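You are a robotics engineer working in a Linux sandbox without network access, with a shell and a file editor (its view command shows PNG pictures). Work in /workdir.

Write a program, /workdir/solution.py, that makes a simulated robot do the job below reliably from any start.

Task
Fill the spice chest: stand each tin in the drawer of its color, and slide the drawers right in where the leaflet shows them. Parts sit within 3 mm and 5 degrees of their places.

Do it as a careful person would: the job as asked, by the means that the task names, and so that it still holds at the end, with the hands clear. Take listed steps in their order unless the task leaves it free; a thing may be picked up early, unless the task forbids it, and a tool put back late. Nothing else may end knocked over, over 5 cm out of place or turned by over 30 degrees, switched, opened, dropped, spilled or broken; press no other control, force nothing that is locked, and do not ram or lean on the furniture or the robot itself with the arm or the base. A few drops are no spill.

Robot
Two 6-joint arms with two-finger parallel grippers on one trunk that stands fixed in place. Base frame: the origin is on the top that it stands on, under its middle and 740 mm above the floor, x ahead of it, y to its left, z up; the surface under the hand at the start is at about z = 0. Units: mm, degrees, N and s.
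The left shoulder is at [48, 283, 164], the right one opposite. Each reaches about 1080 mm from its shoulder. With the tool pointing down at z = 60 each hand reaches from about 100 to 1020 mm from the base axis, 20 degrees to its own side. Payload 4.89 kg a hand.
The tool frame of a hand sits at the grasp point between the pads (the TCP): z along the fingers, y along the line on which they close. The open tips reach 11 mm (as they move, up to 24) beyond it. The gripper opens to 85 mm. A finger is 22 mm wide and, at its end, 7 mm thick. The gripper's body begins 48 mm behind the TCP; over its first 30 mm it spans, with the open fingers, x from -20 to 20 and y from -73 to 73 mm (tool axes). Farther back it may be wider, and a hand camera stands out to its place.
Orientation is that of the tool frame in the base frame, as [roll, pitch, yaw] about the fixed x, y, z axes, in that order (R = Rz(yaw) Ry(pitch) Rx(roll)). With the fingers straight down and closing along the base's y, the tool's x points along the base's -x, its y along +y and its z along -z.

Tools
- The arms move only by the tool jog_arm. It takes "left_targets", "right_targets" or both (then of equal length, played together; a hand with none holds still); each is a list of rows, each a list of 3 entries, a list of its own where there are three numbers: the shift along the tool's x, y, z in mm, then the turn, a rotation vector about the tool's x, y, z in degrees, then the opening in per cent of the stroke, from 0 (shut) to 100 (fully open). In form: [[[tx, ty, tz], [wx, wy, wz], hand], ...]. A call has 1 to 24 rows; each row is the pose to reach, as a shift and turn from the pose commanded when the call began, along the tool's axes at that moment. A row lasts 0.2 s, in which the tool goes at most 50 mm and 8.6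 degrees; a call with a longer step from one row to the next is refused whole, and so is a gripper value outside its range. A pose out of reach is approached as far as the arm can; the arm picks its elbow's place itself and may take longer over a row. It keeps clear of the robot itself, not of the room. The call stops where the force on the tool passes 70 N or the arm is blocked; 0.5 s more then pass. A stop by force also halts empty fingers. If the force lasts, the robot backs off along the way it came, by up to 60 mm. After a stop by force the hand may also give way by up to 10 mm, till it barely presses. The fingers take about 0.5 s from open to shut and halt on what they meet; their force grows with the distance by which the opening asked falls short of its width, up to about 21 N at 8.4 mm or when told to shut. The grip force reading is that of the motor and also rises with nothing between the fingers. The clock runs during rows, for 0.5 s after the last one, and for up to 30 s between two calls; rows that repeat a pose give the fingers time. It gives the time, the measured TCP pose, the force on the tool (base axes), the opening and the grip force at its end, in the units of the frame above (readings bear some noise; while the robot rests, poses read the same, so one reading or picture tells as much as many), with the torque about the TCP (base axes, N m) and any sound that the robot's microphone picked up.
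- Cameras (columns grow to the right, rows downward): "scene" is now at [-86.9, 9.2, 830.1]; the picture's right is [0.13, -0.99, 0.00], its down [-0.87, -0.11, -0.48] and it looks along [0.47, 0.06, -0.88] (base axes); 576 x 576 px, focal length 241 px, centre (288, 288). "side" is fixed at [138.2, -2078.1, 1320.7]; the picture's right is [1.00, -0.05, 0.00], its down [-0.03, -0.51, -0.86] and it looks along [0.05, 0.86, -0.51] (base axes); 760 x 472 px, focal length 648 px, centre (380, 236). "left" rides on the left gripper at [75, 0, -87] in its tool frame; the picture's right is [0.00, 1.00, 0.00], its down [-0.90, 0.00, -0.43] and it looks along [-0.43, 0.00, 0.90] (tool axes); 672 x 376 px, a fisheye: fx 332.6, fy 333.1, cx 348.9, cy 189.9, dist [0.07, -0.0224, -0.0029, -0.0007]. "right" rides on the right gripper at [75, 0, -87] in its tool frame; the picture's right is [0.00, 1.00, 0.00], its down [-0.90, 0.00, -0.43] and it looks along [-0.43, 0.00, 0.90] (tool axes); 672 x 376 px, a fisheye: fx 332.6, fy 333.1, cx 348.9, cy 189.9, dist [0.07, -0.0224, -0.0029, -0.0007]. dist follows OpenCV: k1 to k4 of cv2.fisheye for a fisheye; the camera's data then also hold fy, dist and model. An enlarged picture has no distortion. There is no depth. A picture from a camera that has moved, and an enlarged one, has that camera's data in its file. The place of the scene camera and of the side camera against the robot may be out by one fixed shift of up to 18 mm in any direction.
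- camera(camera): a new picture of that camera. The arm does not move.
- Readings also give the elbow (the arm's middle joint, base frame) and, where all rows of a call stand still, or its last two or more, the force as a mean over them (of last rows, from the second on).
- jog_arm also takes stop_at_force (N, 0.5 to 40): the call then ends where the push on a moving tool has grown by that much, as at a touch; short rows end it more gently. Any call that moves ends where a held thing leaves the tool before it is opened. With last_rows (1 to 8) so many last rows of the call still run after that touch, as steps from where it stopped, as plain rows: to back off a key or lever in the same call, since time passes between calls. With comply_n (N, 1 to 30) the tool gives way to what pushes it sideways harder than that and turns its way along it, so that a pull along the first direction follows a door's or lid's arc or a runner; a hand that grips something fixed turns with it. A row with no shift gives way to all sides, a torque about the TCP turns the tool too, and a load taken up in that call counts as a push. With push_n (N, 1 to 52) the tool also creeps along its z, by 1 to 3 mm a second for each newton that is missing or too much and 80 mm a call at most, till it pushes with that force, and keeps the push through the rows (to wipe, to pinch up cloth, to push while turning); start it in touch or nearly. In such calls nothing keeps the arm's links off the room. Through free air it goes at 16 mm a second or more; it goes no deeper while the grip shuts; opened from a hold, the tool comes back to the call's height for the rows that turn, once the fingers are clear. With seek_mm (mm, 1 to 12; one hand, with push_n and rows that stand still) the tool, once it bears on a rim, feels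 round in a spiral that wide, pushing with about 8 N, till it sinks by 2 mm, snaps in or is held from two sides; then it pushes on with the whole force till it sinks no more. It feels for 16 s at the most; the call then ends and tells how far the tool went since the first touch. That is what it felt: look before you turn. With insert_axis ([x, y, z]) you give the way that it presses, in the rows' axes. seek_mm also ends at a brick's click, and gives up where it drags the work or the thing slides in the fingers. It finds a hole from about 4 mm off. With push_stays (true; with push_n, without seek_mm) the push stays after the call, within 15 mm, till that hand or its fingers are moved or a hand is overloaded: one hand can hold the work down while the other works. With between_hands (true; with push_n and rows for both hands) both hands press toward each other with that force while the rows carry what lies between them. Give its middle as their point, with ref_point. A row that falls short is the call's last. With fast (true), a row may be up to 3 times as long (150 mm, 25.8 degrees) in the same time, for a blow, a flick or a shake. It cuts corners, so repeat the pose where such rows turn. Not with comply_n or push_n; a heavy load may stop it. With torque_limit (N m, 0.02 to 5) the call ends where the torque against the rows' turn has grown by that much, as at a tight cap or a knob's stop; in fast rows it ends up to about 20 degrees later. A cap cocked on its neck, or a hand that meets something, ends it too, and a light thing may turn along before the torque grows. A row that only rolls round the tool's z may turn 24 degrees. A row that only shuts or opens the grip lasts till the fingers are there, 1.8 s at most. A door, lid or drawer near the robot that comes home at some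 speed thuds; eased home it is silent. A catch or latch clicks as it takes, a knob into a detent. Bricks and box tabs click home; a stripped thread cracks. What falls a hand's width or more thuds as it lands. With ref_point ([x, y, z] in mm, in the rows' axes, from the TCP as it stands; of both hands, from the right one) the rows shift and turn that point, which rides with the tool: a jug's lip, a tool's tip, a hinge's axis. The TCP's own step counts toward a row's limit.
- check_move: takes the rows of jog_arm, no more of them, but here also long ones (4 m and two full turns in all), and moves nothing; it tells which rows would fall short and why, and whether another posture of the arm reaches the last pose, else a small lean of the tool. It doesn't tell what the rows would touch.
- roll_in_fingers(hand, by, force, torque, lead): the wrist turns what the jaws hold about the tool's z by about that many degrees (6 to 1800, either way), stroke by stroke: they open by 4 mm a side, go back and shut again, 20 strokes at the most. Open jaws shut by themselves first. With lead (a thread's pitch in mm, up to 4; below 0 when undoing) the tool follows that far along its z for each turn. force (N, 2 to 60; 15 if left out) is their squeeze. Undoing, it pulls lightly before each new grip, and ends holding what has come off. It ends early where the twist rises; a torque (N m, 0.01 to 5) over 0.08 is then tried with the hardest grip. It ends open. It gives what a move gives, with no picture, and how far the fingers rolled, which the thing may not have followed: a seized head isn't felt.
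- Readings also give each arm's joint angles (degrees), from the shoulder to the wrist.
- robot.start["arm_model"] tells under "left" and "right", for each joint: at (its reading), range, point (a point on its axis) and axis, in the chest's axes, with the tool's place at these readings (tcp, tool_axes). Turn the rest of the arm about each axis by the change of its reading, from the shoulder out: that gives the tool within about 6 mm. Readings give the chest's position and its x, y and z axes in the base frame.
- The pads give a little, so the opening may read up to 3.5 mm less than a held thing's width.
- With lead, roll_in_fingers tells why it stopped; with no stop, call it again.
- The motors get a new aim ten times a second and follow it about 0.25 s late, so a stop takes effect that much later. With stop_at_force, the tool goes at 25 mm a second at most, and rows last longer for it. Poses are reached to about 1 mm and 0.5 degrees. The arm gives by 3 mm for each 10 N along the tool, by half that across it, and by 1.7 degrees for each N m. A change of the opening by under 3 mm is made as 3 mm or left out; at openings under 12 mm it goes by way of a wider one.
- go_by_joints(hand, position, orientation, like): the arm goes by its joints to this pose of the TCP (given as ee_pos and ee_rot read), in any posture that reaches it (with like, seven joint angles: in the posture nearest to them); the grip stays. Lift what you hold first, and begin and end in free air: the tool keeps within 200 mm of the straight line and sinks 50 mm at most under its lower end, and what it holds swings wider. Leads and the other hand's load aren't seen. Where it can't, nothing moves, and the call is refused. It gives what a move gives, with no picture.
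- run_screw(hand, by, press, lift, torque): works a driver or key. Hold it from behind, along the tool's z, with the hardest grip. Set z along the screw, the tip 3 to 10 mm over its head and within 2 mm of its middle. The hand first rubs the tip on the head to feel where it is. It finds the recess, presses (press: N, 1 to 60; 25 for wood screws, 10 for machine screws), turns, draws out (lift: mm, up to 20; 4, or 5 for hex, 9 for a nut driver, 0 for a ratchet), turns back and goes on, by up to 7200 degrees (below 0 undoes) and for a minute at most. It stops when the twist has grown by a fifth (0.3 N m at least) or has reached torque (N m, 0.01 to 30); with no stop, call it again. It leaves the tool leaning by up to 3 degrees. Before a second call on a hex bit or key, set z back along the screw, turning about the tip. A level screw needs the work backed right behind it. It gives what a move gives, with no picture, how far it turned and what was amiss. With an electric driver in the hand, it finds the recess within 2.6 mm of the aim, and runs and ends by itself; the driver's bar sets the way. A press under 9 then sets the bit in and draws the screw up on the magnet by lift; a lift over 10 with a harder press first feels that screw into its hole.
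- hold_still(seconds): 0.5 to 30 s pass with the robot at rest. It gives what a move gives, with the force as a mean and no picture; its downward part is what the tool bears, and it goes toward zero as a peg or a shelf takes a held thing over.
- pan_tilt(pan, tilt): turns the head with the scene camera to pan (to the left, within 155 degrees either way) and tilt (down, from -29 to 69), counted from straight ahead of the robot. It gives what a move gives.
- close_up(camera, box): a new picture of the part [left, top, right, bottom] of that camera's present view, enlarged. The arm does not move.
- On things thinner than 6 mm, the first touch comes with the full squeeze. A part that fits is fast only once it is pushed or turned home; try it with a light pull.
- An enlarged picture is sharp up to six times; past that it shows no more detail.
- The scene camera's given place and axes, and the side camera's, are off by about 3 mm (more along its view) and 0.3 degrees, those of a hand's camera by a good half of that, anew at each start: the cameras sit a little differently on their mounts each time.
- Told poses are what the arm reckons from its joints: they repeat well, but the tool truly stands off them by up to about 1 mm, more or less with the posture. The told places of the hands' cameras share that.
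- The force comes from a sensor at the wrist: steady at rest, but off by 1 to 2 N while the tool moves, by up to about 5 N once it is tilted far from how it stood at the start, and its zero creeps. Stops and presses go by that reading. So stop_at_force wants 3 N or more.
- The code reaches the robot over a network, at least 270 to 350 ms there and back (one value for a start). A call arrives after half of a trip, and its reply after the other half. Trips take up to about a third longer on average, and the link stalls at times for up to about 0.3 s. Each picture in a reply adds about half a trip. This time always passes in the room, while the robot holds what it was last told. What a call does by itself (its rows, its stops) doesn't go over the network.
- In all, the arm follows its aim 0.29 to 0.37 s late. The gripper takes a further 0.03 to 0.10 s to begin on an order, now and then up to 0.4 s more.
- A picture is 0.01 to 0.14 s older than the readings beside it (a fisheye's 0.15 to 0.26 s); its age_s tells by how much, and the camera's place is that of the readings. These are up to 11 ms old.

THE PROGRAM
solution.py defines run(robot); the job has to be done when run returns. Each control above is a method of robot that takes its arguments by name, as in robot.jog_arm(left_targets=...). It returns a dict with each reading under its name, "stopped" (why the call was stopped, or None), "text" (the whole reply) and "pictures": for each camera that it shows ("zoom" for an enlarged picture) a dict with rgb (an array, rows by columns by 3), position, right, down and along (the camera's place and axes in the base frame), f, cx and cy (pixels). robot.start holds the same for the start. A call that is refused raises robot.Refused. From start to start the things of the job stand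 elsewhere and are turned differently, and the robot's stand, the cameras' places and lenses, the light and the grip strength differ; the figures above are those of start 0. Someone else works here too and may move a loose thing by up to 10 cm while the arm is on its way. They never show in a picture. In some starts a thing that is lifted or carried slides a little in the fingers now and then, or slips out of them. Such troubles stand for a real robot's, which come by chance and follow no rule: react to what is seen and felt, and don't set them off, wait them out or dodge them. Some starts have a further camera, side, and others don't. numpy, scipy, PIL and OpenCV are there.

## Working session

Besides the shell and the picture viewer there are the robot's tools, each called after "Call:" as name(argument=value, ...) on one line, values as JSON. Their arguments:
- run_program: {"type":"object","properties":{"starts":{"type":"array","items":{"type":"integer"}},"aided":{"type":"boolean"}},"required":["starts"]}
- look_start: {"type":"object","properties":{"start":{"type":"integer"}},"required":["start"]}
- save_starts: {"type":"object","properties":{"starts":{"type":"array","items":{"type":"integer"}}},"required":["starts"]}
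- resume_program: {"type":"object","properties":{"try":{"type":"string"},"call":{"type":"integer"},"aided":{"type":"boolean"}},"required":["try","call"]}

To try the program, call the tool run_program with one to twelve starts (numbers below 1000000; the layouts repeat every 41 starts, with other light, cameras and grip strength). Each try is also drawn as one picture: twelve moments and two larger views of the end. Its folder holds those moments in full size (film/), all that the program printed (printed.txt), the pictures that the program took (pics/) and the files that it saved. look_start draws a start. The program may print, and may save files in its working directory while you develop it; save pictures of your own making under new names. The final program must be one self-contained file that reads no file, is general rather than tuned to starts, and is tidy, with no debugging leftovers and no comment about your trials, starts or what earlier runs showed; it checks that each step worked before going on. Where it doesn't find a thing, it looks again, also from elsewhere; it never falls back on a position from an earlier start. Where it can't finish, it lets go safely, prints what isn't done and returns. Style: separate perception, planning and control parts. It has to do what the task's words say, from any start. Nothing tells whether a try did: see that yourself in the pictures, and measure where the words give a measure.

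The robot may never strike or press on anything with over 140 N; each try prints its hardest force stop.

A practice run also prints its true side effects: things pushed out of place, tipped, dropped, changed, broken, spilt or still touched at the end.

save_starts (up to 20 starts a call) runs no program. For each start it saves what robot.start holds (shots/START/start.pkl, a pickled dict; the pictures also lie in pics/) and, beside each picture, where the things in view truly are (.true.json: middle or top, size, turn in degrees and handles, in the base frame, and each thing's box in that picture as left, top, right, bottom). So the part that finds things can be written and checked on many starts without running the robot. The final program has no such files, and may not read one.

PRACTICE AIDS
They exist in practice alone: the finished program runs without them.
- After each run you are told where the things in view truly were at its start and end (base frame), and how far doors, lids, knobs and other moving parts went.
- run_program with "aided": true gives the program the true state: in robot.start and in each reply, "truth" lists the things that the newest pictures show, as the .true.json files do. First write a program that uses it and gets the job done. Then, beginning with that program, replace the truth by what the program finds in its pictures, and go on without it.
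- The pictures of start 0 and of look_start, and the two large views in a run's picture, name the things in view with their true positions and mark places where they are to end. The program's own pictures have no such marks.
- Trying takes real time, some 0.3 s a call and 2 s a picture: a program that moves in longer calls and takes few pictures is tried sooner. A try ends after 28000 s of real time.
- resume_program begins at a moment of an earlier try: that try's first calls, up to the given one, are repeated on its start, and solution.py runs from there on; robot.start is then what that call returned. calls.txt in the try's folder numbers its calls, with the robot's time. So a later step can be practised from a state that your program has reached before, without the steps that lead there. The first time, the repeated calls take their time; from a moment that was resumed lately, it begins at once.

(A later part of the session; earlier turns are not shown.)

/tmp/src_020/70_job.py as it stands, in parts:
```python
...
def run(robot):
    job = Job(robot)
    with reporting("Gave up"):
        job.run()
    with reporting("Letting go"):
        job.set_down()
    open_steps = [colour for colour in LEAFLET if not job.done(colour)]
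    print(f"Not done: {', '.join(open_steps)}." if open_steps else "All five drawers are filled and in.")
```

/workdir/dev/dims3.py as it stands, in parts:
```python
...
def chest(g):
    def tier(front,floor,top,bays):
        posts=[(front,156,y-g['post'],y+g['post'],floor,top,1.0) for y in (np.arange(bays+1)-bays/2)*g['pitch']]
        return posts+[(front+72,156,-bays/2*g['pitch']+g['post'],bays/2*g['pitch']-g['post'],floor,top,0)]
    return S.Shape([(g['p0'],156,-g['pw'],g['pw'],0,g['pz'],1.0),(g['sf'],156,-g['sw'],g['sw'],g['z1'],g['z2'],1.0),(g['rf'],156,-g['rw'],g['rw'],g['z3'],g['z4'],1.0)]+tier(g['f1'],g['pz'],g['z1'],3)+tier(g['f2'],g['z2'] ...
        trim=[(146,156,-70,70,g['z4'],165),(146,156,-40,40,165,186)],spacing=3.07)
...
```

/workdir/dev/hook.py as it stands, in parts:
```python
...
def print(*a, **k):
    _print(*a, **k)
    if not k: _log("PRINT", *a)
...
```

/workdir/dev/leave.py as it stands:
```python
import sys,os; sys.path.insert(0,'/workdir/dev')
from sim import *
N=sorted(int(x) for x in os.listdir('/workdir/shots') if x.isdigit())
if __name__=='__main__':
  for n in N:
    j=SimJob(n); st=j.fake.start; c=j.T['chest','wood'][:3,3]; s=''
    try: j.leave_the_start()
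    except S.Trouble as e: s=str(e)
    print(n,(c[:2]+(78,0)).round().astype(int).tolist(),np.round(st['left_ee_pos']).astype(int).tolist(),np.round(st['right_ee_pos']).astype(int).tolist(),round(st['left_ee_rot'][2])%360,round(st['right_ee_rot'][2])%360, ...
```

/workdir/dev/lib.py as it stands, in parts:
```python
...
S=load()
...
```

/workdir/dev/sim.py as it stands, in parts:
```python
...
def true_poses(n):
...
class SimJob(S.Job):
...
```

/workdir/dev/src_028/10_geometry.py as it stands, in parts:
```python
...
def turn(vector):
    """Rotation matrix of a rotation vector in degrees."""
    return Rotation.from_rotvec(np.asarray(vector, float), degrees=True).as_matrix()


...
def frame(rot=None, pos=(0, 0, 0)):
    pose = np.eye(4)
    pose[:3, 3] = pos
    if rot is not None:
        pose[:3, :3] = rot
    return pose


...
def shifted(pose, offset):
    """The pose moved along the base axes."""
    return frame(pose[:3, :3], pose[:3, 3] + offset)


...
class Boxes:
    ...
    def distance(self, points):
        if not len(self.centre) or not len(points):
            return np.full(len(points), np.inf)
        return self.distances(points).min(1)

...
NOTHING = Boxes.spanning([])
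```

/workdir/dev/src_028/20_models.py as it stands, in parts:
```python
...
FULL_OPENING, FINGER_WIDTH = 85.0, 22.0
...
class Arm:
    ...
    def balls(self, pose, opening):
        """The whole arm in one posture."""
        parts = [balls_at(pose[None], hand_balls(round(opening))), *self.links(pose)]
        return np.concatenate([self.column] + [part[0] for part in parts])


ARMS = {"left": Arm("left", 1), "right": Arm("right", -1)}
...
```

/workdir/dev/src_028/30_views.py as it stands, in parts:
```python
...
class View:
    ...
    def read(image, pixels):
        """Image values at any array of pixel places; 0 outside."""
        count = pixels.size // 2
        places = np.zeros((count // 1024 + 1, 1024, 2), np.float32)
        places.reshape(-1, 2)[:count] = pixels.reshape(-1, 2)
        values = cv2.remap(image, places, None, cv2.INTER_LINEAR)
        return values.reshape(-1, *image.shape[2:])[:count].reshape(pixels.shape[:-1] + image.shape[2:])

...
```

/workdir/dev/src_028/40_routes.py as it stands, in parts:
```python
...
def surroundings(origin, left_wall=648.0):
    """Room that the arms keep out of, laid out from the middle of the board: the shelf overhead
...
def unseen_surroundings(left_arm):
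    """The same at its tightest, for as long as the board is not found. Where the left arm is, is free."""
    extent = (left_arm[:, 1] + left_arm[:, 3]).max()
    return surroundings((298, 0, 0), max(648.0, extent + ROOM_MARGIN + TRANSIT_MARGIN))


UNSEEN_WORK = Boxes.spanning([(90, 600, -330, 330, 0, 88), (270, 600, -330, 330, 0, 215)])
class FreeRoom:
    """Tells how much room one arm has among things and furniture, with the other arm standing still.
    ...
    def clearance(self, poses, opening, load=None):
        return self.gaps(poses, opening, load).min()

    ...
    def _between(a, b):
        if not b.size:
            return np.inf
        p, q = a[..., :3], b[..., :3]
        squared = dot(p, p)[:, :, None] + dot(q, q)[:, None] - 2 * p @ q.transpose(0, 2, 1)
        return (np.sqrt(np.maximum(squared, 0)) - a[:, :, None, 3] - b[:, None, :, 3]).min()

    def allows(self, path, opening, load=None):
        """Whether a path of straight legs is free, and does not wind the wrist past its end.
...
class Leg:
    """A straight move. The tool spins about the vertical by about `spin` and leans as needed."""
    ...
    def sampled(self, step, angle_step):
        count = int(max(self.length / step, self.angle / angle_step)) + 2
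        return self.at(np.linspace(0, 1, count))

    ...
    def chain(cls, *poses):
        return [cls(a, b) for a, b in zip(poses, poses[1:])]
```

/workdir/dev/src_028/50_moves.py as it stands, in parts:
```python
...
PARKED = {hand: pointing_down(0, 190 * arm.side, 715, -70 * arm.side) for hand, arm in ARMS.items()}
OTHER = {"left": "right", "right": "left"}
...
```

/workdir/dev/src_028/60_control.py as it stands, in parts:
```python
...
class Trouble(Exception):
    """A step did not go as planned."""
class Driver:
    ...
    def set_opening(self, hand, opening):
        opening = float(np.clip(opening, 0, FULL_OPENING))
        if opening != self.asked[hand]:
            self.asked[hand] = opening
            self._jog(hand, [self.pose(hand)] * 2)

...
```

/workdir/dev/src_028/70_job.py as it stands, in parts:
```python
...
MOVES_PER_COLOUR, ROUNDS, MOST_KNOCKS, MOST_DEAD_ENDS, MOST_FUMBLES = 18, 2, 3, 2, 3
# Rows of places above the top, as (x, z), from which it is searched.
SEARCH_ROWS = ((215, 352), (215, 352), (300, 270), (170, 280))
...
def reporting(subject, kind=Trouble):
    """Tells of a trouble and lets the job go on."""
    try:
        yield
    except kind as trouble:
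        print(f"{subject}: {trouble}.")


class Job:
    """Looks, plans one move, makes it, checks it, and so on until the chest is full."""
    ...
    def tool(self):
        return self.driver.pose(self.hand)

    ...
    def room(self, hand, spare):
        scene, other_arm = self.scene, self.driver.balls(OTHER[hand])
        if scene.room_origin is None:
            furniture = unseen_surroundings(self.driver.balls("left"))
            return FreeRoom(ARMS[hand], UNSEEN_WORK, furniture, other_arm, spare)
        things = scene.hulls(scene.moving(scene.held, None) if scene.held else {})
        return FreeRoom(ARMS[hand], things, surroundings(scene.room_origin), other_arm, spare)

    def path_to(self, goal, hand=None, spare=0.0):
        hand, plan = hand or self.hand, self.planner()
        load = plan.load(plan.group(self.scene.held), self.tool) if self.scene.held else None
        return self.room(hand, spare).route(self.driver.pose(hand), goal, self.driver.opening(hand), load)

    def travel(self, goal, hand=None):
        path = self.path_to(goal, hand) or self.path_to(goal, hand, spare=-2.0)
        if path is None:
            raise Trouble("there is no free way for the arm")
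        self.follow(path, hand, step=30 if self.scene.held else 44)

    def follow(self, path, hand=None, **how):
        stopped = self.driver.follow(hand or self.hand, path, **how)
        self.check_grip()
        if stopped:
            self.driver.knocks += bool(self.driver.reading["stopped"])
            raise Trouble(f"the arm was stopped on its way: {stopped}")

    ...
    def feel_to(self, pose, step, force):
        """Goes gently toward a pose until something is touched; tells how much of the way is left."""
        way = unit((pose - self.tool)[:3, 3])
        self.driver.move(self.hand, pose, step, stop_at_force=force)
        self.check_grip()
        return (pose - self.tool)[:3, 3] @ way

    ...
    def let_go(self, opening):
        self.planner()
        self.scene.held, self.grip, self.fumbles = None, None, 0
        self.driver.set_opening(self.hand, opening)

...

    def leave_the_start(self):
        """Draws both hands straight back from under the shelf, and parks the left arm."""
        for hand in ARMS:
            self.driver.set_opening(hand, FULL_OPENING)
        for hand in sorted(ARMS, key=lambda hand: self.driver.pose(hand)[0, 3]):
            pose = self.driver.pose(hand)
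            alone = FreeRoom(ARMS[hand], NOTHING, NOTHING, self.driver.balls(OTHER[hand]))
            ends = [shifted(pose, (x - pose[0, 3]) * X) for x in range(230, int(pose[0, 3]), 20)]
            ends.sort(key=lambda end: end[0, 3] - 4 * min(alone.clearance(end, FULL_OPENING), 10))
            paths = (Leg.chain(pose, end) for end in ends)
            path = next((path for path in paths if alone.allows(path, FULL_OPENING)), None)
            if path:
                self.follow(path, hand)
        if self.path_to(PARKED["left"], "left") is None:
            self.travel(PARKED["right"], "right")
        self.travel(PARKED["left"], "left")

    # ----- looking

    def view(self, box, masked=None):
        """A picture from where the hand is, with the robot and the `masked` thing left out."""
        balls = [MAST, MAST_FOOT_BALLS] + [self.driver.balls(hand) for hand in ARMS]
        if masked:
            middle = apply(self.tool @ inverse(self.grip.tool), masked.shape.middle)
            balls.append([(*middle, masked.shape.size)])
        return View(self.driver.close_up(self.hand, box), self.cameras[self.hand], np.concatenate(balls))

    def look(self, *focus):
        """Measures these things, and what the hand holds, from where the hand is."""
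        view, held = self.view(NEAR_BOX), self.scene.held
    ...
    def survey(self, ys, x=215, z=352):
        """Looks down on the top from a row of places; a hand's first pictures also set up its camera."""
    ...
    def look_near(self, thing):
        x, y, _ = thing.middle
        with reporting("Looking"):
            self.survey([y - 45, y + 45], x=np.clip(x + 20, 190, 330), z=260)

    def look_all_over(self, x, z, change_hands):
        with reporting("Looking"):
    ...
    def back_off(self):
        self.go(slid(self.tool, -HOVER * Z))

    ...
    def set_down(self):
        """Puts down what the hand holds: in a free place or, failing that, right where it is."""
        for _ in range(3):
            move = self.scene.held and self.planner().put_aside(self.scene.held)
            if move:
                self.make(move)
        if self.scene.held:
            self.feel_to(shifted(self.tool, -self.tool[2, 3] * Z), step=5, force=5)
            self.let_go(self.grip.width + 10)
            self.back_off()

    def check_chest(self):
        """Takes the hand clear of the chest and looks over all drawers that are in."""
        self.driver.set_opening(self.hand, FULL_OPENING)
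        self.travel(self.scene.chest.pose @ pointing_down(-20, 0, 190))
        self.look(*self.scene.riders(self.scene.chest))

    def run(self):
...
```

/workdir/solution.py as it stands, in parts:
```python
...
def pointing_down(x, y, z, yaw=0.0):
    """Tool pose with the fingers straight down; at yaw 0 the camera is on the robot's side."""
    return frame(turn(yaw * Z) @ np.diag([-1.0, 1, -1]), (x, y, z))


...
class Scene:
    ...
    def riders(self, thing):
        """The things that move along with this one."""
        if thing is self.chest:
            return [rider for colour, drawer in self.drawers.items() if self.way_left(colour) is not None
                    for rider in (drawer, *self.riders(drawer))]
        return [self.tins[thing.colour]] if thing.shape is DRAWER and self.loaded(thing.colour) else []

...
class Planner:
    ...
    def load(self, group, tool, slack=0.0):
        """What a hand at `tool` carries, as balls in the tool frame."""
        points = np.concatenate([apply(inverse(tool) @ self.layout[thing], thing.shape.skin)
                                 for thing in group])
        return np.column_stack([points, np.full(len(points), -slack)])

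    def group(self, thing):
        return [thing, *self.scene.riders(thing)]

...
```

Call:
run_program(starts=[6050], aided=true)

```text
start 6050: the program ran to its end; ended at 4 s after 6 calls; force stops 0; side effects: none; picture: runs/031_start6050/film.png
truly, at the start (base frame, mm): red spice drawer middle [158.0, -8.0, 36.0], turned -153.0 degrees; cinnamon tin middle [370.0, 486.0, 36.0], turned 158.0 degrees; yellow spice drawer middle [237.0, 381.0, 43.0], turned -91.0 degrees; ginger tin middle [332.0, -118.0, 36.0], turned 131.0 degrees; blue spice drawer middle [196.0, -150.0, 43.0], turned -180.0 degrees; cloves tin middle [376.0, 377.0, 36.0], turned 17.0 degrees; green spice drawer middle [143.0, 105.0, 34.0], turned -52.0 degrees; nutmeg tin middle [269.0, 478.0, 36.0], turned 174.0 degrees; cream spice drawer middle [259.0, 263.0, 43.0], turned 80.0 degrees; allspice tin middle [389.0, -30.0, 36.0], turned -90.0 degrees; spice chest middle [409.0, 150.0, 107.0], turned -90.0 degrees; birch pastry board middle [349.0, 150.0, 7.0], turned -90.0 degrees; spice chest leaflet middle [644.0, -149.0, 133.0], turned -88.0 degrees
truly, at the end (base frame, mm): red spice drawer middle [158.0, -8.0, 36.0], turned -153.0 degrees; cinnamon tin middle [370.0, 486.0, 36.0], turned 158.0 degrees; yellow spice drawer middle [237.0, 381.0, 43.0], turned -91.0 degrees; ginger tin middle [332.0, -118.0, 36.0], turned 131.0 degrees; blue spice drawer middle [196.0, -150.0, 43.0], turned -180.0 degrees; cloves tin middle [376.0, 377.0, 36.0], turned 17.0 degrees; green spice drawer middle [143.0, 105.0, 34.0], turned -52.0 degrees; nutmeg tin middle [269.0, 478.0, 36.0], turned 174.0 degrees; cream spice drawer middle [259.0, 263.0, 43.0],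 turned 80.0 degrees; allspice tin middle [389.0, -30.0, 36.0], turned -90.0 degrees; spice chest middle [409.0, 150.0, 107.0], turned -90.0 degrees; birch pastry board middle [349.0, 150.0, 7.0], turned -90.0 degrees
330 every row is in reach
300 every row is in reach
280 every row is in reach
260 every row is in reach
230 right hand would fall short: row 1 (row 1: the arm would meet the other arm; short by 10.0 mm and 0.0 degrees; no clear posture reaches the last pose from here; it does with the tool turned by [0.0, 15.0, 0.0] degrees about the base axes)
the arm was stopped on its way: the arm fell short
time_s: 3.9
left_ee_pos: [152.6, 663.3, 325.1]
left_ee_rot: [180.0, 0.0, -180.0]
left_ft_force: [0.5, -0.1, 0.0]
left_torque: [0.01, 0.08, 0.0]
left_gripper_width: 85.0
left_finger_force: 0.0
left_joint angles: [-100.1, -38.2, 0.0, 118.0, 79.9, 90.0, -100.1]
left_elbow: [112.8, 162.8, 498.0]
right_ee_pos: [239.8, 47.5, 349.5]
right_ee_rot: [179.9, 0.0, 180.0]
right_ft_force: [0.4, 0.2, 0.1]
right_torque: [-0.01, 0.04, -0.01]
right_gripper_width: 85.0
right_finger_force: 0.1
right_joint angles: [53.4, -1.3, 0.0, 91.0, 89.8, 90.0, 53.4]
right_elbow: [48.9, -424.0, 588.7]
right hand out of reach, approached as far as the arm can: row 6 (row 6: the arm would meet the other arm; short by 10.0 mm and 0.0 degrees)
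right joints allow a turn about the tool's z of: [40.0, -220.0]
chest position: [0.0, 0.1, 164.0]
chest axes: [[1.0, 0.0, 0.0], [0.0, 1.0, 0.0], [0.0, 0.0, 1.0]]
[30.          0.81089934]
hand [np.float64(470.3), np.float64(35.8), np.float64(26.8), np.float64(423.5), np.float64(198.5)]
upper [np.float64(896.9), np.float64(501.4), np.float64(415.5), np.float64(792.3), np.float64(248.0)]
fore [np.float64(687.2), np.float64(212.6), np.float64(203.6), np.float64(592.4), np.float64(265.6)]
wrist [np.float64(533.6), np.float64(69.2), np.float64(60.2), np.float64(432.7), np.float64(215.3)]
```

```bash
cd /workdir; cp dev/final_028.py solution.py; cat > dev/starts.py <<'E'
import glob,json,re,numpy as np
def all_starts():
    o={}
    for f in glob.glob('/workdir/runs/*_start*/pics/000_left.json')+glob.glob('/workdir/shots/*/pics/000_left.json'):
        n=int(re.search(r'(?:_start|shots/)(\d+)/',f).group(1))
        if 'resume' in f: continue
        r={}
        try:
            for h in('left','right'):
                c=json.load(open(f.replace('left',h))); 
                right,down,along=[np.array(c[k]) for k in('right','down','along')]
                R=np.stack([right,down,along],1)@np.array([[0,1,0],[-.9,0,-.43],[-.43,0,.9]])
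                r[h]=(np.array(c['position'])-R@np.array([75,0,-87]),np.degrees(np.arctan2(-R[1,0],-R[0,0])),np.degrees(np.arccos(np.clip(-R[2,2]/np.linalg.norm(R[:,2]),-1,1))))
        except Exception as e: continue
        o[n]=r
    return o
if __name__=='__main__':
    o=all_starts(); print(len(o))
    for h in('left','right'):
        P=np.array([[*r[h][0],r[h][1],r[h][2]] for r in o.values()])
        print(h,np.percentile(P,[0,2,10,50,90,98,100],axis=0).round().T)
    for n,r in sorted(o.items()):
        if r['left'][0][0]<330 or r['left'][0][1]>480 or r['right'][0][0]<300 or abs(r['left'][1])>5 or abs(r['right'][1])>5: print(n,n%41,[(r[h][0].round().tolist(),round(r[h][1])) for h in r])
E
python3 dev/starts.py; df -h /workdir | tail -1
```

```text
121
left [[152. 159. 353. 534. 594. 634. 666.]
 [  7.  20.  76. 277. 478. 660. 665.]
 [277. 278. 307. 351. 392. 404. 407.]
 [ -0.  -0.  -0.  -0.   0.   0.   0.]
 [  0.   0.   0.   0.   0.   0.   0.]]
right [[ 319.  335.  372.  513.  653.  654.  654.]
 [-477. -455. -353. -182.  -48.   36.   85.]
 [ 272.  272.  273.  338.  393.  405.  408.]
 [  -0.   -0.   -0.    0.    0.    0.    0.]
 [   0.    0.    0.    0.    0.    0.    0.]]
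2 2 [([605.0, 481.0, 361.0], 0), ([372.0, -110.0, 383.0], 0)]
20 20 [([182.0, 654.0, 369.0], 0), ([560.0, -35.0, 332.0], 0)]
23 23 [([156.0, 665.0, 343.0], 0), ([386.0, 35.0, 346.0], 0)]
34 34 [([171.0, 662.0, 366.0], 0), ([388.0, -18.0, 382.0], 0)]
38 38 [([152.0, 646.0, 392.0], 0), ([473.0, 37.0, 279.0], 0)]
5017 15 [([632.0, 490.0, 330.0], 0), ([385.0, -47.0, 375.0], 0)]
6005 19 [([324.0, 213.0, 403.0], 0), ([463.0, -103.0, 376.0], 0)]
6006 20 [([184.0, 655.0, 330.0], 0), ([472.0, -54.0, 387.0], 0)]
6022 36 [([207.0, 624.0, 368.0], 0), ([543.0, -139.0, 299.0], 0)]
6024 38 [([164.0, 651.0, 364.0], 0), ([561.0, -7.0, 333.0], 0)]
6042 15 [([555.0, 486.0, 355.0], 0), ([466.0, -90.0, 374.0], 0)]
6046 19 [([594.0, 497.0, 382.0], 0), ([467.0, -82.0, 380.0], 0)]
6050 23 [([152.0, 663.0, 324.0], 0), ([385.0, 48.0, 350.0], 0)]
/dev/vda        252G  8.8G   73G  11% /
```

Call:
save_starts(starts=[7000,7001,7002,7003,7004,7005,7006,7007,7008,7009,7010,7011,7012,7013,7014,7015,7016,7017,7018,7019])

```text
shots/7000: start.pkl, pics/000_scene.true.json, pics/000_right.true.json, pics/000_left.true.json, pics/000_side.true.json
shots/7001: start.pkl, pics/000_scene.true.json, pics/000_right.true.json, pics/000_left.true.json
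shots/7002: start.pkl, pics/000_scene.true.json, pics/000_right.true.json, pics/000_left.true.json, pics/000_side.true.json
shots/7003: start.pkl, pics/000_scene.true.json, pics/000_right.true.json, pics/000_left.true.json, pics/000_side.true.json
shots/7004: start.pkl, pics/000_scene.true.json, pics/000_right.true.json, pics/000_left.true.json
shots/7005: start.pkl, pics/000_scene.true.json, pics/000_right.true.json, pics/000_left.true.json, pics/000_side.true.json
shots/7006: start.pkl, pics/000_scene.true.json, pics/000_right.true.json, pics/000_left.true.json, pics/000_side.true.json
shots/7007: start.pkl, pics/000_scene.true.json, pics/000_right.true.json, pics/000_left.true.json, pics/000_side.true.json
shots/7008: start.pkl, pics/000_scene.true.json, pics/000_right.true.json, pics/000_left.true.json, pics/000_side.true.json
shots/7009: start.pkl, pics/000_scene.true.json, pics/000_right.true.json, pics/000_left.true.json, pics/000_side.true.json
shots/7010: start.pkl, pics/000_scene.true.json, pics/000_right.true.json, pics/000_left.true.json, pics/000_side.true.json
shots/7011: start.pkl, pics/000_scene.true.json, pics/000_right.true.json, pics/000_left.true.json, pics/000_side.true.json
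shots/7012: start.pkl, pics/000_scene.true.json, pics/000_right.true.json, pics/000_left.true.json, pics/000_side.true.json
shots/7013: start.pkl, pics/000_scene.true.json, pics/000_right.true.json, pics/000_left.true.json, pics/000_side.true.json
shots/7014: start.pkl, pics/000_scene.true.json, pics/000_right.true.json, pics/000_left.true.json, pics/000_side.true.json
shots/7015: start.pkl, pics/000_scene.true.json, pics/000_right.true.json, pics/000_left.true.json, pics/000_side.true.json
shots/7016: start.pkl, pics/000_scene.true.json, pics/000_right.true.json, pics/000_left.true.json, pics/000_side.true.json
shots/7017: start.pkl, pics/000_scene.true.json, pics/000_right.true.json, pics/000_left.true.json, pics/000_side.true.json
shots/7018: start.pkl, pics/000_scene.true.json, pics/000_right.true.json, pics/000_left.true.json, pics/000_side.true.json
shots/7019: start.pkl, pics/000_scene.true.json, pics/000_right.true.json, pics/000_left.true.json, pics/000_side.true.json
```

```bash
cd /workdir; cat dev/lib.py | head -20; python3 - <<'E'
import re
p='src/70_job.py'; s=open(p).read()
old=s[s.index("    def leave_the_start(self):"):s.index("    # ----- looking")]
new='''    def leave_the_start(self):
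        """Takes both hands out from under the shelf and parks the left arm, if need be the right one first."""
        for hand in ARMS:
            self.driver.set_opening(hand, FULL_OPENING)
        for attempt in range(PARKING_ATTEMPTS):
            for hand in sorted(ARMS, key=lambda hand: self.driver.pose(hand)[0, 3]):
                with reporting("Drawing back"):
                    self.draw_back(hand)
            if attempt or self.path_to(PARKED["left"], "left") is None:
                with reporting("Parking"):
                    self.travel(PARKED["right"], "right")
            with reporting("Parking"):
                self.travel(PARKED["left"], "left")
                return
        raise Trouble("the arms cannot get out of each other's way")

    def draw_back(self, hand):
        """Draws a hand straight back toward the robot, as far as the other arm leaves it room."""
        pose = self.driver.pose(hand)
        alone = FreeRoom(ARMS[hand], NOTHING, NOTHING, self.driver.balls(OTHER[hand]) + WIDE_BERTH)
        least = min(alone.clearance(pose, FULL_OPENING), 0)
        for x in range(230, int(pose[0, 3]) - 5, 20):
            end = shifted(pose, (x - pose[0, 3]) * X)
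            path = Leg.chain(pose, end)
            if alone.clearance(end, FULL_OPENING) >= least and alone.allows(path, FULL_OPENING):
                self.follow(path, hand)
                return

'''
s=s.replace(old,new)
s=s.replace('''            furniture = unseen_surroundings(self.driver.balls("left"))
            return FreeRoom(ARMS[hand], UNSEEN_WORK, furniture, other_arm, spare)
''','''            furniture = unseen_surroundings(self.driver.balls("left"))
            return FreeRoom(ARMS[hand], UNSEEN_WORK, furniture, other_arm + WIDE_BERTH * (spare >= 0), spare)
''')
s=s.replace('''# Rows of places above the top''','''PARKING_ATTEMPTS = 3
# Added to the balls of the other arm at the start, when the arms may have to pass close to each other.
WIDE_BERTH = np.array([0, 0, 0, 8.0])
# Rows of places above the top''')
open(p,'w').write(s)
E
cat > dev/leave3.py <<'E'
"random start postures; fake robot refuses to come nearer than LIM to the other arm"
import sys,os; sys.path.insert(0,'/workdir/dev')
from leave import *
LIM=float(os.environ.get('LIM',29))
def gap(pl,pr):
    return S.FreeRoom._between(S.ARMS['left'].balls(pl,85)[None],S.ARMS['right'].balls(pr,85)[None])
def pose(r,h): return S.frame(S.Rotation.from_euler('xyz',r[h+'_ee_rot'],degrees=True).as_matrix(),r[h+'_ee_pos'])
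mode=sys.argv[1]; bad=tot=short=0; worst=99
FAR=[n for n in N if n%41 in(20,23,34,36,38)]
for seed in (N if mode=='real' else range(int(sys.argv[2]),int(sys.argv[3]))):
    rs=np.random.RandomState(seed); n=seed if mode=='real' else (FAR if mode=='far' else N)[rs.randint(len(FAR if mode=='far' else N))]
    j=SimJob(n); r=j.fake.r
    if mode=='far':
        r['left_ee_pos']=list(rs.uniform((150,620,320),(210,668,395))); r['right_ee_pos']=list(rs.uniform((320,-100,272),(654,100,408)))
    elif mode=='any':
        for h in S.ARMS: r[h+'_ee_pos']=list(np.array(r[h+'_ee_pos'])+rs.uniform(-1,1,3)*(45,45,25))
    j.driver.reading=r
    g0=gap(pose(r,'left'),pose(r,'right'))
    if not g0>=LIM:
        if mode=='real': print(n,'start gap',g0)
        else: continue
    jog=j.fake.jog_arm; shorts=[]; least=[g0]
    def jog3(**k):
        h='left' if 'left_targets' in k else 'right'; rows=k[h+'_targets']; p0=pose(j.fake.r,h); o=pose(j.fake.r,S.OTHER[h]); keep=len(rows)
        for i,(t,w,_) in enumerate(rows):
            p=p0@S.frame(S.turn(w),t); g=gap(*((p,o) if h=='left' else (o,p)))
            if g<min(LIM,g0-.01): keep=i; shorts.append(h); break
            least.append(g)
        return jog(**{h+'_targets':rows[:keep] or [[[0,0,0],[0,0,0],rows[0][2]]]})
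    j.fake.jog_arm=jog3
    p=[np.round(r[h+'_ee_pos']).tolist() for h in S.ARMS]; tot+=1; seen=[]; said=[]
    S.print=lambda *a: said.append(a[0])
    j.scene.update=lambda v,f=(): seen.append(len(v))
    try: j.leave_the_start(); j.survey(60-np.array([240,80,-80,-270])); s='' if seen==[4] else str(seen)
    except S.Trouble as e: s=str(e)
    short+=bool(shorts); bad+=bool(s)
    if s or shorts or said: print(seed,n,p,round(g0),[j.driver.pose(h)[:3,3].round().tolist() for h in S.ARMS],'BAD '+s if s else 'ok',shorts,said[:2],flush=True)
print(mode,'bad',bad,'shortfalls',short,'of',tot)
E
./build.sh final; nproc; (python3 dev/leave3.py real > /tmp/l1 & python3 dev/leave3.py far 0 150 > /tmp/l2 & python3 dev/leave3.py any 0 200 > /tmp/l3 & wait); tail -n 20 /tmp/l1 /tmp/l2 /tmp/l3
```

```text
import sys,types,glob
import os
sys.path.insert(0,'/workdir/dev')
from util import *
np.set_printoptions(precision=2,suppress=True,linewidth=160)
def load():
    m=types.ModuleType('S'); sys.modules['S']=m
    for f in sorted(glob.glob('/workdir/src/*.py')): exec(compile(open(f).read(),f,'exec'),m.__dict__)
    return m
S=load()
NONE=S.Boxes.spanning([])
def draw(im,view,shape,pose,screens=NONE,col=(0,255,0),k=1):
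    p,a,t,o=S.visible_edges(shape,pose,view,screens)
    for u,v,ol in zip(view.project(p-.8*t),view.project(p+.8*t),o):
        cv2.line(im,tuple((((u+.5)*k-.5)*16).astype(int)),tuple((((v+.5)*k-.5)*16).astype(int)),col if ol else (255,255,0),1,cv2.LINE_AA,4)
def canvas(view,k=1,g=.7):
    im=(255*(np.clip(view.light-10,0,255)[...,::-1]/255.)**g*(.6+.4*view.open[...,None])).astype(np.uint8)
    return cv2.resize(im,None,fx=k,fy=k,interpolation=cv2.INTER_CUBIC) if k!=1 else np.ascontiguousarray(im)
def handballs(T,op):
    h=S.hand_balls(min(op,85)).copy(); h[:,:3]=S.apply(T,h[:,:3]); return h
2437 solution.py
2
==> /tmp/l1 <==

==> /tmp/l2 <==
17 23 [[182.0, 629.0, 325.0], [583.0, 31.0, 359.0]] 228 [[0.0, 190.0, 715.0], [215.0, 330.0, 352.0]] ok ['right'] ['Parking: the arm was stopped on its way: the arm fell short.']
18 36 [[180.0, 662.0, 334.0], [605.0, 50.0, 363.0]] 241 [[0.0, 190.0, 715.0], [215.0, 330.0, 352.0]] ok ['right'] ['Parking: the arm was stopped on its way: the arm fell short.', 'Parking: there is no free way for the arm.']
22 6050 [[192.0, 655.0, 368.0], [581.0, 69.0, 393.0]] 235 [[0.0, 190.0, 715.0], [215.0, 330.0, 352.0]] ok ['right'] ['Parking: the arm was stopped on its way: the arm fell short.', 'Parking: there is no free way for the arm.']
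74 38 [[170.0, 632.0, 381.0], [558.0, 32.0, 369.0]] 200 [[0.0, 190.0, 715.0], [215.0, 330.0, 352.0]] ok ['right'] ['Parking: the arm was stopped on its way: the arm fell short.']
80 7004 [[182.0, 627.0, 380.0], [615.0, 48.0, 402.0]] 215 [[0.0, 190.0, 715.0], [215.0, 330.0, 352.0]] ok ['right'] ['Parking: the arm was stopped on its way: the arm fell short.']
far bad 0 shortfalls 5 of 148

==> /tmp/l3 <==Traceback (most recent call last):
  File "/workdir/dev/leave3.py", line 12, in <module>
    j=SimJob(n); r=j.fake.r
  File "/workdir/dev/sim.py", line 23, in __init__
    s.fake=Fake(n); super().__init__(s.fake); s.T=poses or true_poses(n); s.log=[]; s.pics=0
                                                           ~~~~~~~~~~^^^
  File "/workdir/dev/sim.py", line 13, in true_poses
    b=T['board','board'][1]; d=c-b[:3,3]
      ~^^^^^^^^^^^^^^^^^
KeyError: ('board', 'board')
Traceback (most recent call last):
  File "/workdir/dev/leave3.py", line 12, in <module>
    j=SimJob(n); r=j.fake.r
  File "/workdir/dev/sim.py", line 23, in __init__
    s.fake=Fake(n); super().__init__(s.fake); s.T=poses or true_poses(n); s.log=[]; s.pics=0
                                                           ~~~~~~~~~~^^^
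  File "/workdir/dev/sim.py", line 13, in true_poses
    b=T['board','board'][1]; d=c-b[:3,3]
      ~^^^^^^^^^^^^^^^^^
KeyError: ('board', 'board')
```

```bash
cd /workdir; sed -i 's/    j=SimJob(n); r=j.fake.r/    j=SimJob(n,true_poses(0)); r=j.fake.r/' dev/leave3.py; (python3 dev/leave3.py real > /tmp/l1 & python3 dev/leave3.py any 0 300 > /tmp/l3 & wait); tail -n 25 /tmp/l1 /tmp/l3 | cut -c1-330
```

```text
==> /tmp/l1 <==
real bad 0 shortfalls 0 of 85

==> /tmp/l3 <==
any bad 0 shortfalls 0 of 299
```

```bash
cd /workdir; cat > dev/leave4.py <<'E'
"clearance to the furniture (true origin) on the parking moves"
import sys,os; sys.path.insert(0,'/workdir/dev')
from leave import *
if os.environ.get('OLD'):
    src=open('/workdir/dev/src_028/70_job.py').read(); a=src.index("    def leave_the_start"); b=src.index("    # ----- looking")
    import textwrap; ns={}; exec(textwrap.dedent(src[a:b]),S.__dict__,ns); S.Job.leave_the_start=ns['leave_the_start']; S.WIDE_BERTH=S.WIDE_BERTH*0
mode=sys.argv[1]; out=[]
FAR=[n for n in N if n%41 in(20,23,34,36,38)]
for seed in (N if mode=='real' else range(int(sys.argv[2]),int(sys.argv[3]))):
    rs=np.random.RandomState(seed); n=seed if mode=='real' else (FAR if mode=='far' else N)[rs.randint(len(FAR if mode=='far' else N))]
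    j=SimJob(n,true_poses(n%41)); r=j.fake.r
    if mode=='far':
        r['left_ee_pos']=list(rs.uniform((150,620,320),(210,668,395))); r['right_ee_pos']=list(rs.uniform((320,-100,272),(654,100,408)))
    elif mode=='any':
        for h in S.ARMS: r[h+'_ee_pos']=list(np.array(r[h+'_ee_pos'])+rs.uniform(-1,1,3)*(45,45,25))
    j.driver.reading=r
    if min(S.FreeRoom(S.ARMS[h],S.NOTHING,S.NOTHING,j.driver.balls(S.OTHER[h])).clearance(j.driver.pose(h),85) for h in S.ARMS)<-5: continue
    room=S.surroundings(j.T['board','board'][:3,3]*(1,1,0),2000); f=j.follow; least=[(99,None)]
    def fol(path,hand=None,**k):
        if path[-1].end[2,3]>600:
            ps=np.concatenate([l.sampled(10,5) for l in path]); B=np.concatenate([S.ARMS[hand].balls(p,85) for p in ps])
            least.append((round((room.distance(B[:,:3])-B[:,3]).min()),hand,path[0].start[:3,3].round().tolist()))
        return f(path,hand,**k)
    j.follow=fol
    try: j.leave_the_start()
    except S.Trouble as e: print(seed,e)
    out.append((min(least,key=lambda x:x[0]),seed,n))
out.sort(key=lambda x:x[0][0]); print(mode,len(out)); [print(o) for o in out[:6]]
E
(for m in "real" "far 0 100" "any 0 200"; do python3 dev/leave4.py $m; done > /tmp/n1 2>&1 & for m in "real" "far 0 100" "any 0 200"; do OLD=1 python3 dev/leave4.py $m; done > /tmp/n2 2>&1 & wait); tail -n 30 /tmp/n1 /tmp/n2
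```

```text
==> /tmp/n1 <==
real 85
((-62, 'right', [230.0, 35.0, 345.0]), 23, 23)
((-62, 'right', [230.0, 37.0, 278.0]), 38, 38)
((-62, 'right', [290.0, 48.0, 349.0]), 6050, 6050)
((53, 'left', [230.0, 84.0, 359.0]), 31, 31)
((55, 'left', [230.0, 121.0, 382.0]), 7001, 7001)
((55, 'left', [230.0, 344.0, 390.0]), 7006, 7006)
far 99
((-62, 'right', [270.0, 52.0, 374.0]), 13, 34)
((-62, 'right', [330.0, 92.0, 342.0]), 14, 7008)
((-62, 'right', [310.0, 31.0, 359.0]), 17, 23)
((-62, 'right', [330.0, 69.0, 393.0]), 22, 6050)
((-62, 'right', [270.0, 41.0, 354.0]), 30, 6050)
((-62, 'right', [250.0, 50.0, 355.0]), 33, 38)
any 200
((-62, 'right', [230.0, 69.0, 341.0]), 105, 6050)
((-62, 'right', [290.0, 52.0, 364.0]), 108, 23)
((-62, 'right', [290.0, 72.0, 289.0]), 134, 38)
((-62, 'right', [230.0, 37.0, 298.0]), 137, 38)
((-62, 'right', [290.0, 21.0, 258.0]), 140, 38)
((-62, 'right', [230.0, 31.0, 320.0]), 147, 23)

==> /tmp/n2 <==
real 85
((-62, 'right', [230.0, 35.0, 345.0]), 23, 23)
((-62, 'right', [230.0, 37.0, 278.0]), 38, 38)
((-62, 'right', [230.0, 48.0, 349.0]), 6050, 6050)
((53, 'left', [230.0, 84.0, 359.0]), 31, 31)
((55, 'left', [230.0, 121.0, 382.0]), 7001, 7001)
((55, 'left', [230.0, 344.0, 390.0]), 7006, 7006)
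far 99
((-62, 'right', [270.0, 52.0, 374.0]), 13, 34)
((-62, 'right', [330.0, 69.0, 393.0]), 22, 6050)
((-62, 'right', [270.0, 41.0, 354.0]), 30, 6050)
((-62, 'right', [250.0, 50.0, 355.0]), 33, 38)
((-62, 'right', [270.0, 49.0, 310.0]), 37, 6050)
((-62, 'right', [290.0, 81.0, 343.0]), 38, 23)
any 200
((-62, 'right', [230.0, 69.0, 341.0]), 105, 6050)
((-62, 'right', [270.0, 52.0, 364.0]), 108, 23)
((-62, 'right', [230.0, 72.0, 289.0]), 134, 38)
((-62, 'right', [230.0, 37.0, 298.0]), 137, 38)
((-62, 'right', [270.0, 21.0, 258.0]), 140, 38)
((-62, 'right', [290.0, 83.0, 362.0]), 176, 6050)
```

```bash
cd /workdir; sed -i 's/S.ARMS\[hand\].balls(p,85) for p in ps/S.ARMS[hand].balls(p,85)[6:] for p in ps/' dev/leave4.py; (for m in "real" "far 0 150" "any 0 200"; do python3 dev/leave4.py $m; done > /tmp/n1 2>&1 & for m in "real" "far 0 150" "any 0 200"; do OLD=1 python3 dev/leave4.py $m; done > /tmp/n2 2>&1 & wait); tail -n 30 /tmp/n1 /tmp/n2
```

```text
==> /tmp/n1 <==
real 85
((38, 'right', [230.0, 35.0, 345.0]), 23, 23)
((38, 'right', [230.0, 37.0, 278.0]), 38, 38)
((38, 'right', [290.0, 48.0, 349.0]), 6050, 6050)
((53, 'left', [230.0, 84.0, 359.0]), 31, 31)
((55, 'left', [230.0, 121.0, 382.0]), 7001, 7001)
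((55, 'left', [230.0, 344.0, 390.0]), 7006, 7006)
far 149
((-53, 'right', [350.0, 96.0, 399.0]), 47, 7006)
((-29, 'right', [330.0, 31.0, 402.0]), 82, 36)
((-20, 'right', [310.0, 45.0, 407.0]), 71, 7006)
((-16, 'right', [350.0, 48.0, 402.0]), 80, 7004)
((-5, 'right', [330.0, 69.0, 393.0]), 22, 6050)
((4, 'right', [290.0, 52.0, 407.0]), 78, 6050)
any 200
((34, 'right', [290.0, 83.0, 362.0]), 176, 6050)
((35, 'right', [290.0, 52.0, 364.0]), 108, 23)
((38, 'right', [230.0, 69.0, 341.0]), 105, 6050)
((38, 'right', [290.0, 72.0, 289.0]), 134, 38)
((38, 'right', [230.0, 37.0, 298.0]), 137, 38)
((38, 'right', [290.0, 21.0, 258.0]), 140, 38)

==> /tmp/n2 <==
real 85
((38, 'right', [230.0, 35.0, 345.0]), 23, 23)
((38, 'right', [230.0, 37.0, 278.0]), 38, 38)
((38, 'right', [230.0, 48.0, 349.0]), 6050, 6050)
((53, 'left', [230.0, 84.0, 359.0]), 31, 31)
((55, 'left', [230.0, 121.0, 382.0]), 7001, 7001)
((55, 'left', [230.0, 344.0, 390.0]), 7006, 7006)
far 149
((-20, 'right', [290.0, 45.0, 407.0]), 71, 7006)
((-5, 'right', [330.0, 69.0, 393.0]), 22, 6050)
((-3, 'right', [310.0, 48.0, 402.0]), 80, 7004)
((4, 'right', [290.0, 52.0, 407.0]), 78, 6050)
((5, 'right', [290.0, 50.0, 363.0]), 18, 36)
((5, 'right', [230.0, 31.0, 402.0]), 82, 36)
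any 200
((34, 'right', [290.0, 83.0, 362.0]), 176, 6050)
((38, 'right', [230.0, 69.0, 341.0]), 105, 6050)
((38, 'right', [270.0, 52.0, 364.0]), 108, 23)
((38, 'right', [230.0, 72.0, 289.0]), 134, 38)
((38, 'right', [230.0, 37.0, 298.0]), 137, 38)
((38, 'right', [270.0, 21.0, 258.0]), 140, 38)
```

```bash
cd /workdir; python3 - <<'E'
p='src/70_job.py'; s=open(p).read()
s=s.replace('''        """Draws a hand straight back toward the robot, as far as the other arm leaves it room."""''','''        """Draws a hand straight back, and down if it is high, as far as the other arm leaves it room."""''')
s=s.replace('''            end = shifted(pose, (x - pose[0, 3]) * X)
            path = Leg.chain(pose, end)
''','''            end = frame(pose[:3, :3], (x, pose[1, 3], min(pose[2, 3], 330)))
            path = Leg.chain(pose, end)
''')
open(p,'w').write(s)
E
./build.sh final; (for m in "real" "far 0 150" "any 0 200"; do python3 dev/leave4.py $m; done > /tmp/n1 2>&1 & for m in "real" "far 0 150" "any 0 300"; do python3 dev/leave3.py $m; done > /tmp/n2 2>&1 & wait); tail -n 30 /tmp/n1 /tmp/n2 | cut -c1-260
```

```text
2437 solution.py
==> /tmp/n1 <==
real 85
((38, 'right', [230.0, 35.0, 330.0]), 23, 23)
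((38, 'right', [230.0, 37.0, 278.0]), 38, 38)
((38, 'right', [230.0, 48.0, 330.0]), 6050, 6050)
((65, 'left', [230.0, 84.0, 330.0]), 31, 31)
((69, 'left', [290.0, 458.0, 330.0]), 11, 11)
((70, 'left', [290.0, 470.0, 306.0]), 19, 19)
far 149
((18, 'right', [310.0, 96.0, 330.0]), 47, 7006)
((18, 'right', [370.0, 96.0, 330.0]), 123, 34)
((27, 'right', [356.0, 93.0, 326.0]), 48, 20)
((30, 'left', [190.0, 629.0, 379.0]), 23, 36)
((30, 'left', [179.0, 664.0, 355.0]), 27, 36)
((30, 'left', [190.0, 640.0, 392.0]), 45, 36)
any 200
((38, 'right', [230.0, 69.0, 330.0]), 105, 6050)
((38, 'right', [230.0, 52.0, 330.0]), 108, 23)
((38, 'right', [290.0, 72.0, 289.0]), 134, 38)
((38, 'right', [230.0, 37.0, 298.0]), 137, 38)
((38, 'right', [290.0, 21.0, 258.0]), 140, 38)
((38, 'right', [230.0, 31.0, 320.0]), 147, 23)

==> /tmp/n2 <==
real bad 0 shortfalls 0 of 85
123 34 [[164.0, 646.0, 374.0], [461.0, 96.0, 365.0]] 88 [[0.0, 190.0, 715.0], [215.0, 330.0, 352.0]] ok ['right'] ['Parking: the arm was stopped on its way: the arm fell short.', 'Parking: there is no free way for the arm.']
far bad 0 shortfalls 1 of 148
any bad 0 shortfalls 0 of 299
```

```bash
cd /workdir; python3 - <<'E'
p='src/70_job.py'; s=open(p).read()
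old='''            self.feel_to(shifted(self.tool, -self.tool[2, 3] * Z), step=5, force=5)
            self.let_go(self.grip.width + 10)
            self.back_off()
'''
new='''            with reporting("Letting go"):
                self.feel_to(shifted(self.tool, -self.tool[2, 3] * Z), step=5, force=5)
                self.let_go(self.grip.width + 10)
                self.back_off()
'''
assert old in s; s=s.replace(old,new)
old='''        self.travel(self.scene.chest.pose @ pointing_down(-20, 0, 190))
        self.look(*self.scene.riders(self.scene.chest))
'''
new='''        with reporting("Looking"):
            self.travel(self.scene.chest.pose @ pointing_down(-20, 0, 190))
            self.look(*self.scene.riders(self.scene.chest))
'''
assert old in s; s=s.replace(old,new)
open(p,'w').write(s)
E
./build.sh final; diff dev/final_028.py solution.py; cp solution.py dev/final_032.py; rm -rf dev/src_032; cp -r src dev/src_032; python3 dev/sim.py 0 20 23 36 38
```

```text
2439 solution.py
2013a2014,2016
> PARKING_ATTEMPTS = 3
> # Added to the balls of the other arm at the start, when the arms may have to pass close to each other.
> WIDE_BERTH = np.array([0, 0, 0, 8.0])
2064c2067
<             return FreeRoom(ARMS[hand], UNSEEN_WORK, furniture, other_arm, spare)
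---
>             return FreeRoom(ARMS[hand], UNSEEN_WORK, furniture, other_arm + WIDE_BERTH * (spare >= 0), spare)
2123c2126
<         """Draws both hands straight back from under the shelf, and parks the left arm."""
---
>         """Takes both hands out from under the shelf and parks the left arm, if need be the right one first."""
2126,2133c2129,2149
<         for hand in sorted(ARMS, key=lambda hand: self.driver.pose(hand)[0, 3]):
<             pose = self.driver.pose(hand)
<             alone = FreeRoom(ARMS[hand], NOTHING, NOTHING, self.driver.balls(OTHER[hand]))
<             ends = [shifted(pose, (x - pose[0, 3]) * X) for x in range(230, int(pose[0, 3]), 20)]
<             ends.sort(key=lambda end: end[0, 3] - 4 * min(alone.clearance(end, FULL_OPENING), 10))
<             paths = (Leg.chain(pose, end) for end in ends)
<             path = next((path for path in paths if alone.allows(path, FULL_OPENING)), None)
<             if path:
---
>         for attempt in range(PARKING_ATTEMPTS):
>             for hand in sorted(ARMS, key=lambda hand: self.driver.pose(hand)[0, 3]):
>                 with reporting("Drawing back"):
>                     self.draw_back(hand)
>             if attempt or self.path_to(PARKED["left"], "left") is None:
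>                 with reporting("Parking"):
>                     self.travel(PARKED["right"], "right")
>             with reporting("Parking"):
>                 self.travel(PARKED["left"], "left")
>                 return
>         raise Trouble("the arms cannot get out of each other's way")
> 
>     def draw_back(self, hand):
>         """Draws a hand straight back, and down if it is high, as far as the other arm leaves it room."""
>         pose = self.driver.pose(hand)
>         alone = FreeRoom(ARMS[hand], NOTHING, NOTHING, self.driver.balls(OTHER[hand]) + WIDE_BERTH)
>         least = min(alone.clearance(pose, FULL_OPENING), 0)
>         for x in range(230, int(pose[0, 3]) - 5, 20):
>             end = frame(pose[:3, :3], (x, pose[1, 3], min(pose[2, 3], 330)))
>             path = Leg.chain(pose, end)
>             if alone.clearance(end, FULL_OPENING) >= least and alone.allows(path, FULL_OPENING):
2135,2137c2151
<         if self.path_to(PARKED["left"], "left") is None:
<             self.travel(PARKED["right"], "right")
<         self.travel(PARKED["left"], "left")
---
>                 return
2391,2393c2405,2408
<             self.feel_to(shifted(self.tool, -self.tool[2, 3] * Z), step=5, force=5)
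<             self.let_go(self.grip.width + 10)
<             self.back_off()
---
>             with reporting("Letting go"):
>                 self.feel_to(shifted(self.tool, -self.tool[2, 3] * Z), step=5, force=5)
>                 self.let_go(self.grip.width + 10)
>                 self.back_off()
2398,2399c2413,2415
<         self.travel(self.scene.chest.pose @ pointing_down(-20, 0, 190))
<         self.look(*self.scene.riders(self.scene.chest))
---
>         with reporting("Looking"):
>             self.travel(self.scene.chest.pose @ pointing_down(-20, 0, 190))
>             self.look(*self.scene.riders(self.scene.chest))
0 OK 6 s calls 252 pics 68 stage:bdL(w7,c12,l0) stage:gdL seat:gtL(w38,c1,l30) stage:cdL
20 OK 7 s calls 254 pics 71 stage:rdR(w50,c5,l15) seat:rtR(w38,c1,l15) stage:gdR stage:bdR seat:gtR(w38,c1,l15) stage:cdR(w7,c12,l0)
23 OK 7 s calls 279 pics 75 stage:cdR stage:rdR(w50,c8,l0) seat:rtR(w38,c1,l15) stage:ydR stage:bdR stage:gdR seat:gtR(w38,c1,l15)
36 OK 7 s calls 248 pics 67 stage:ydR(w50,c5,l15) stage:gdR stage:cdR(w7,c12,l0)
38 OK 7 s calls 267 pics 72 stage:rdR(w7,c12,l0) seat:rtR(w38,c1,l15) stage:gdR stage:ydR stage:bdR(w7,c12,l0) seat:gtL(w38,c1,l15)
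```

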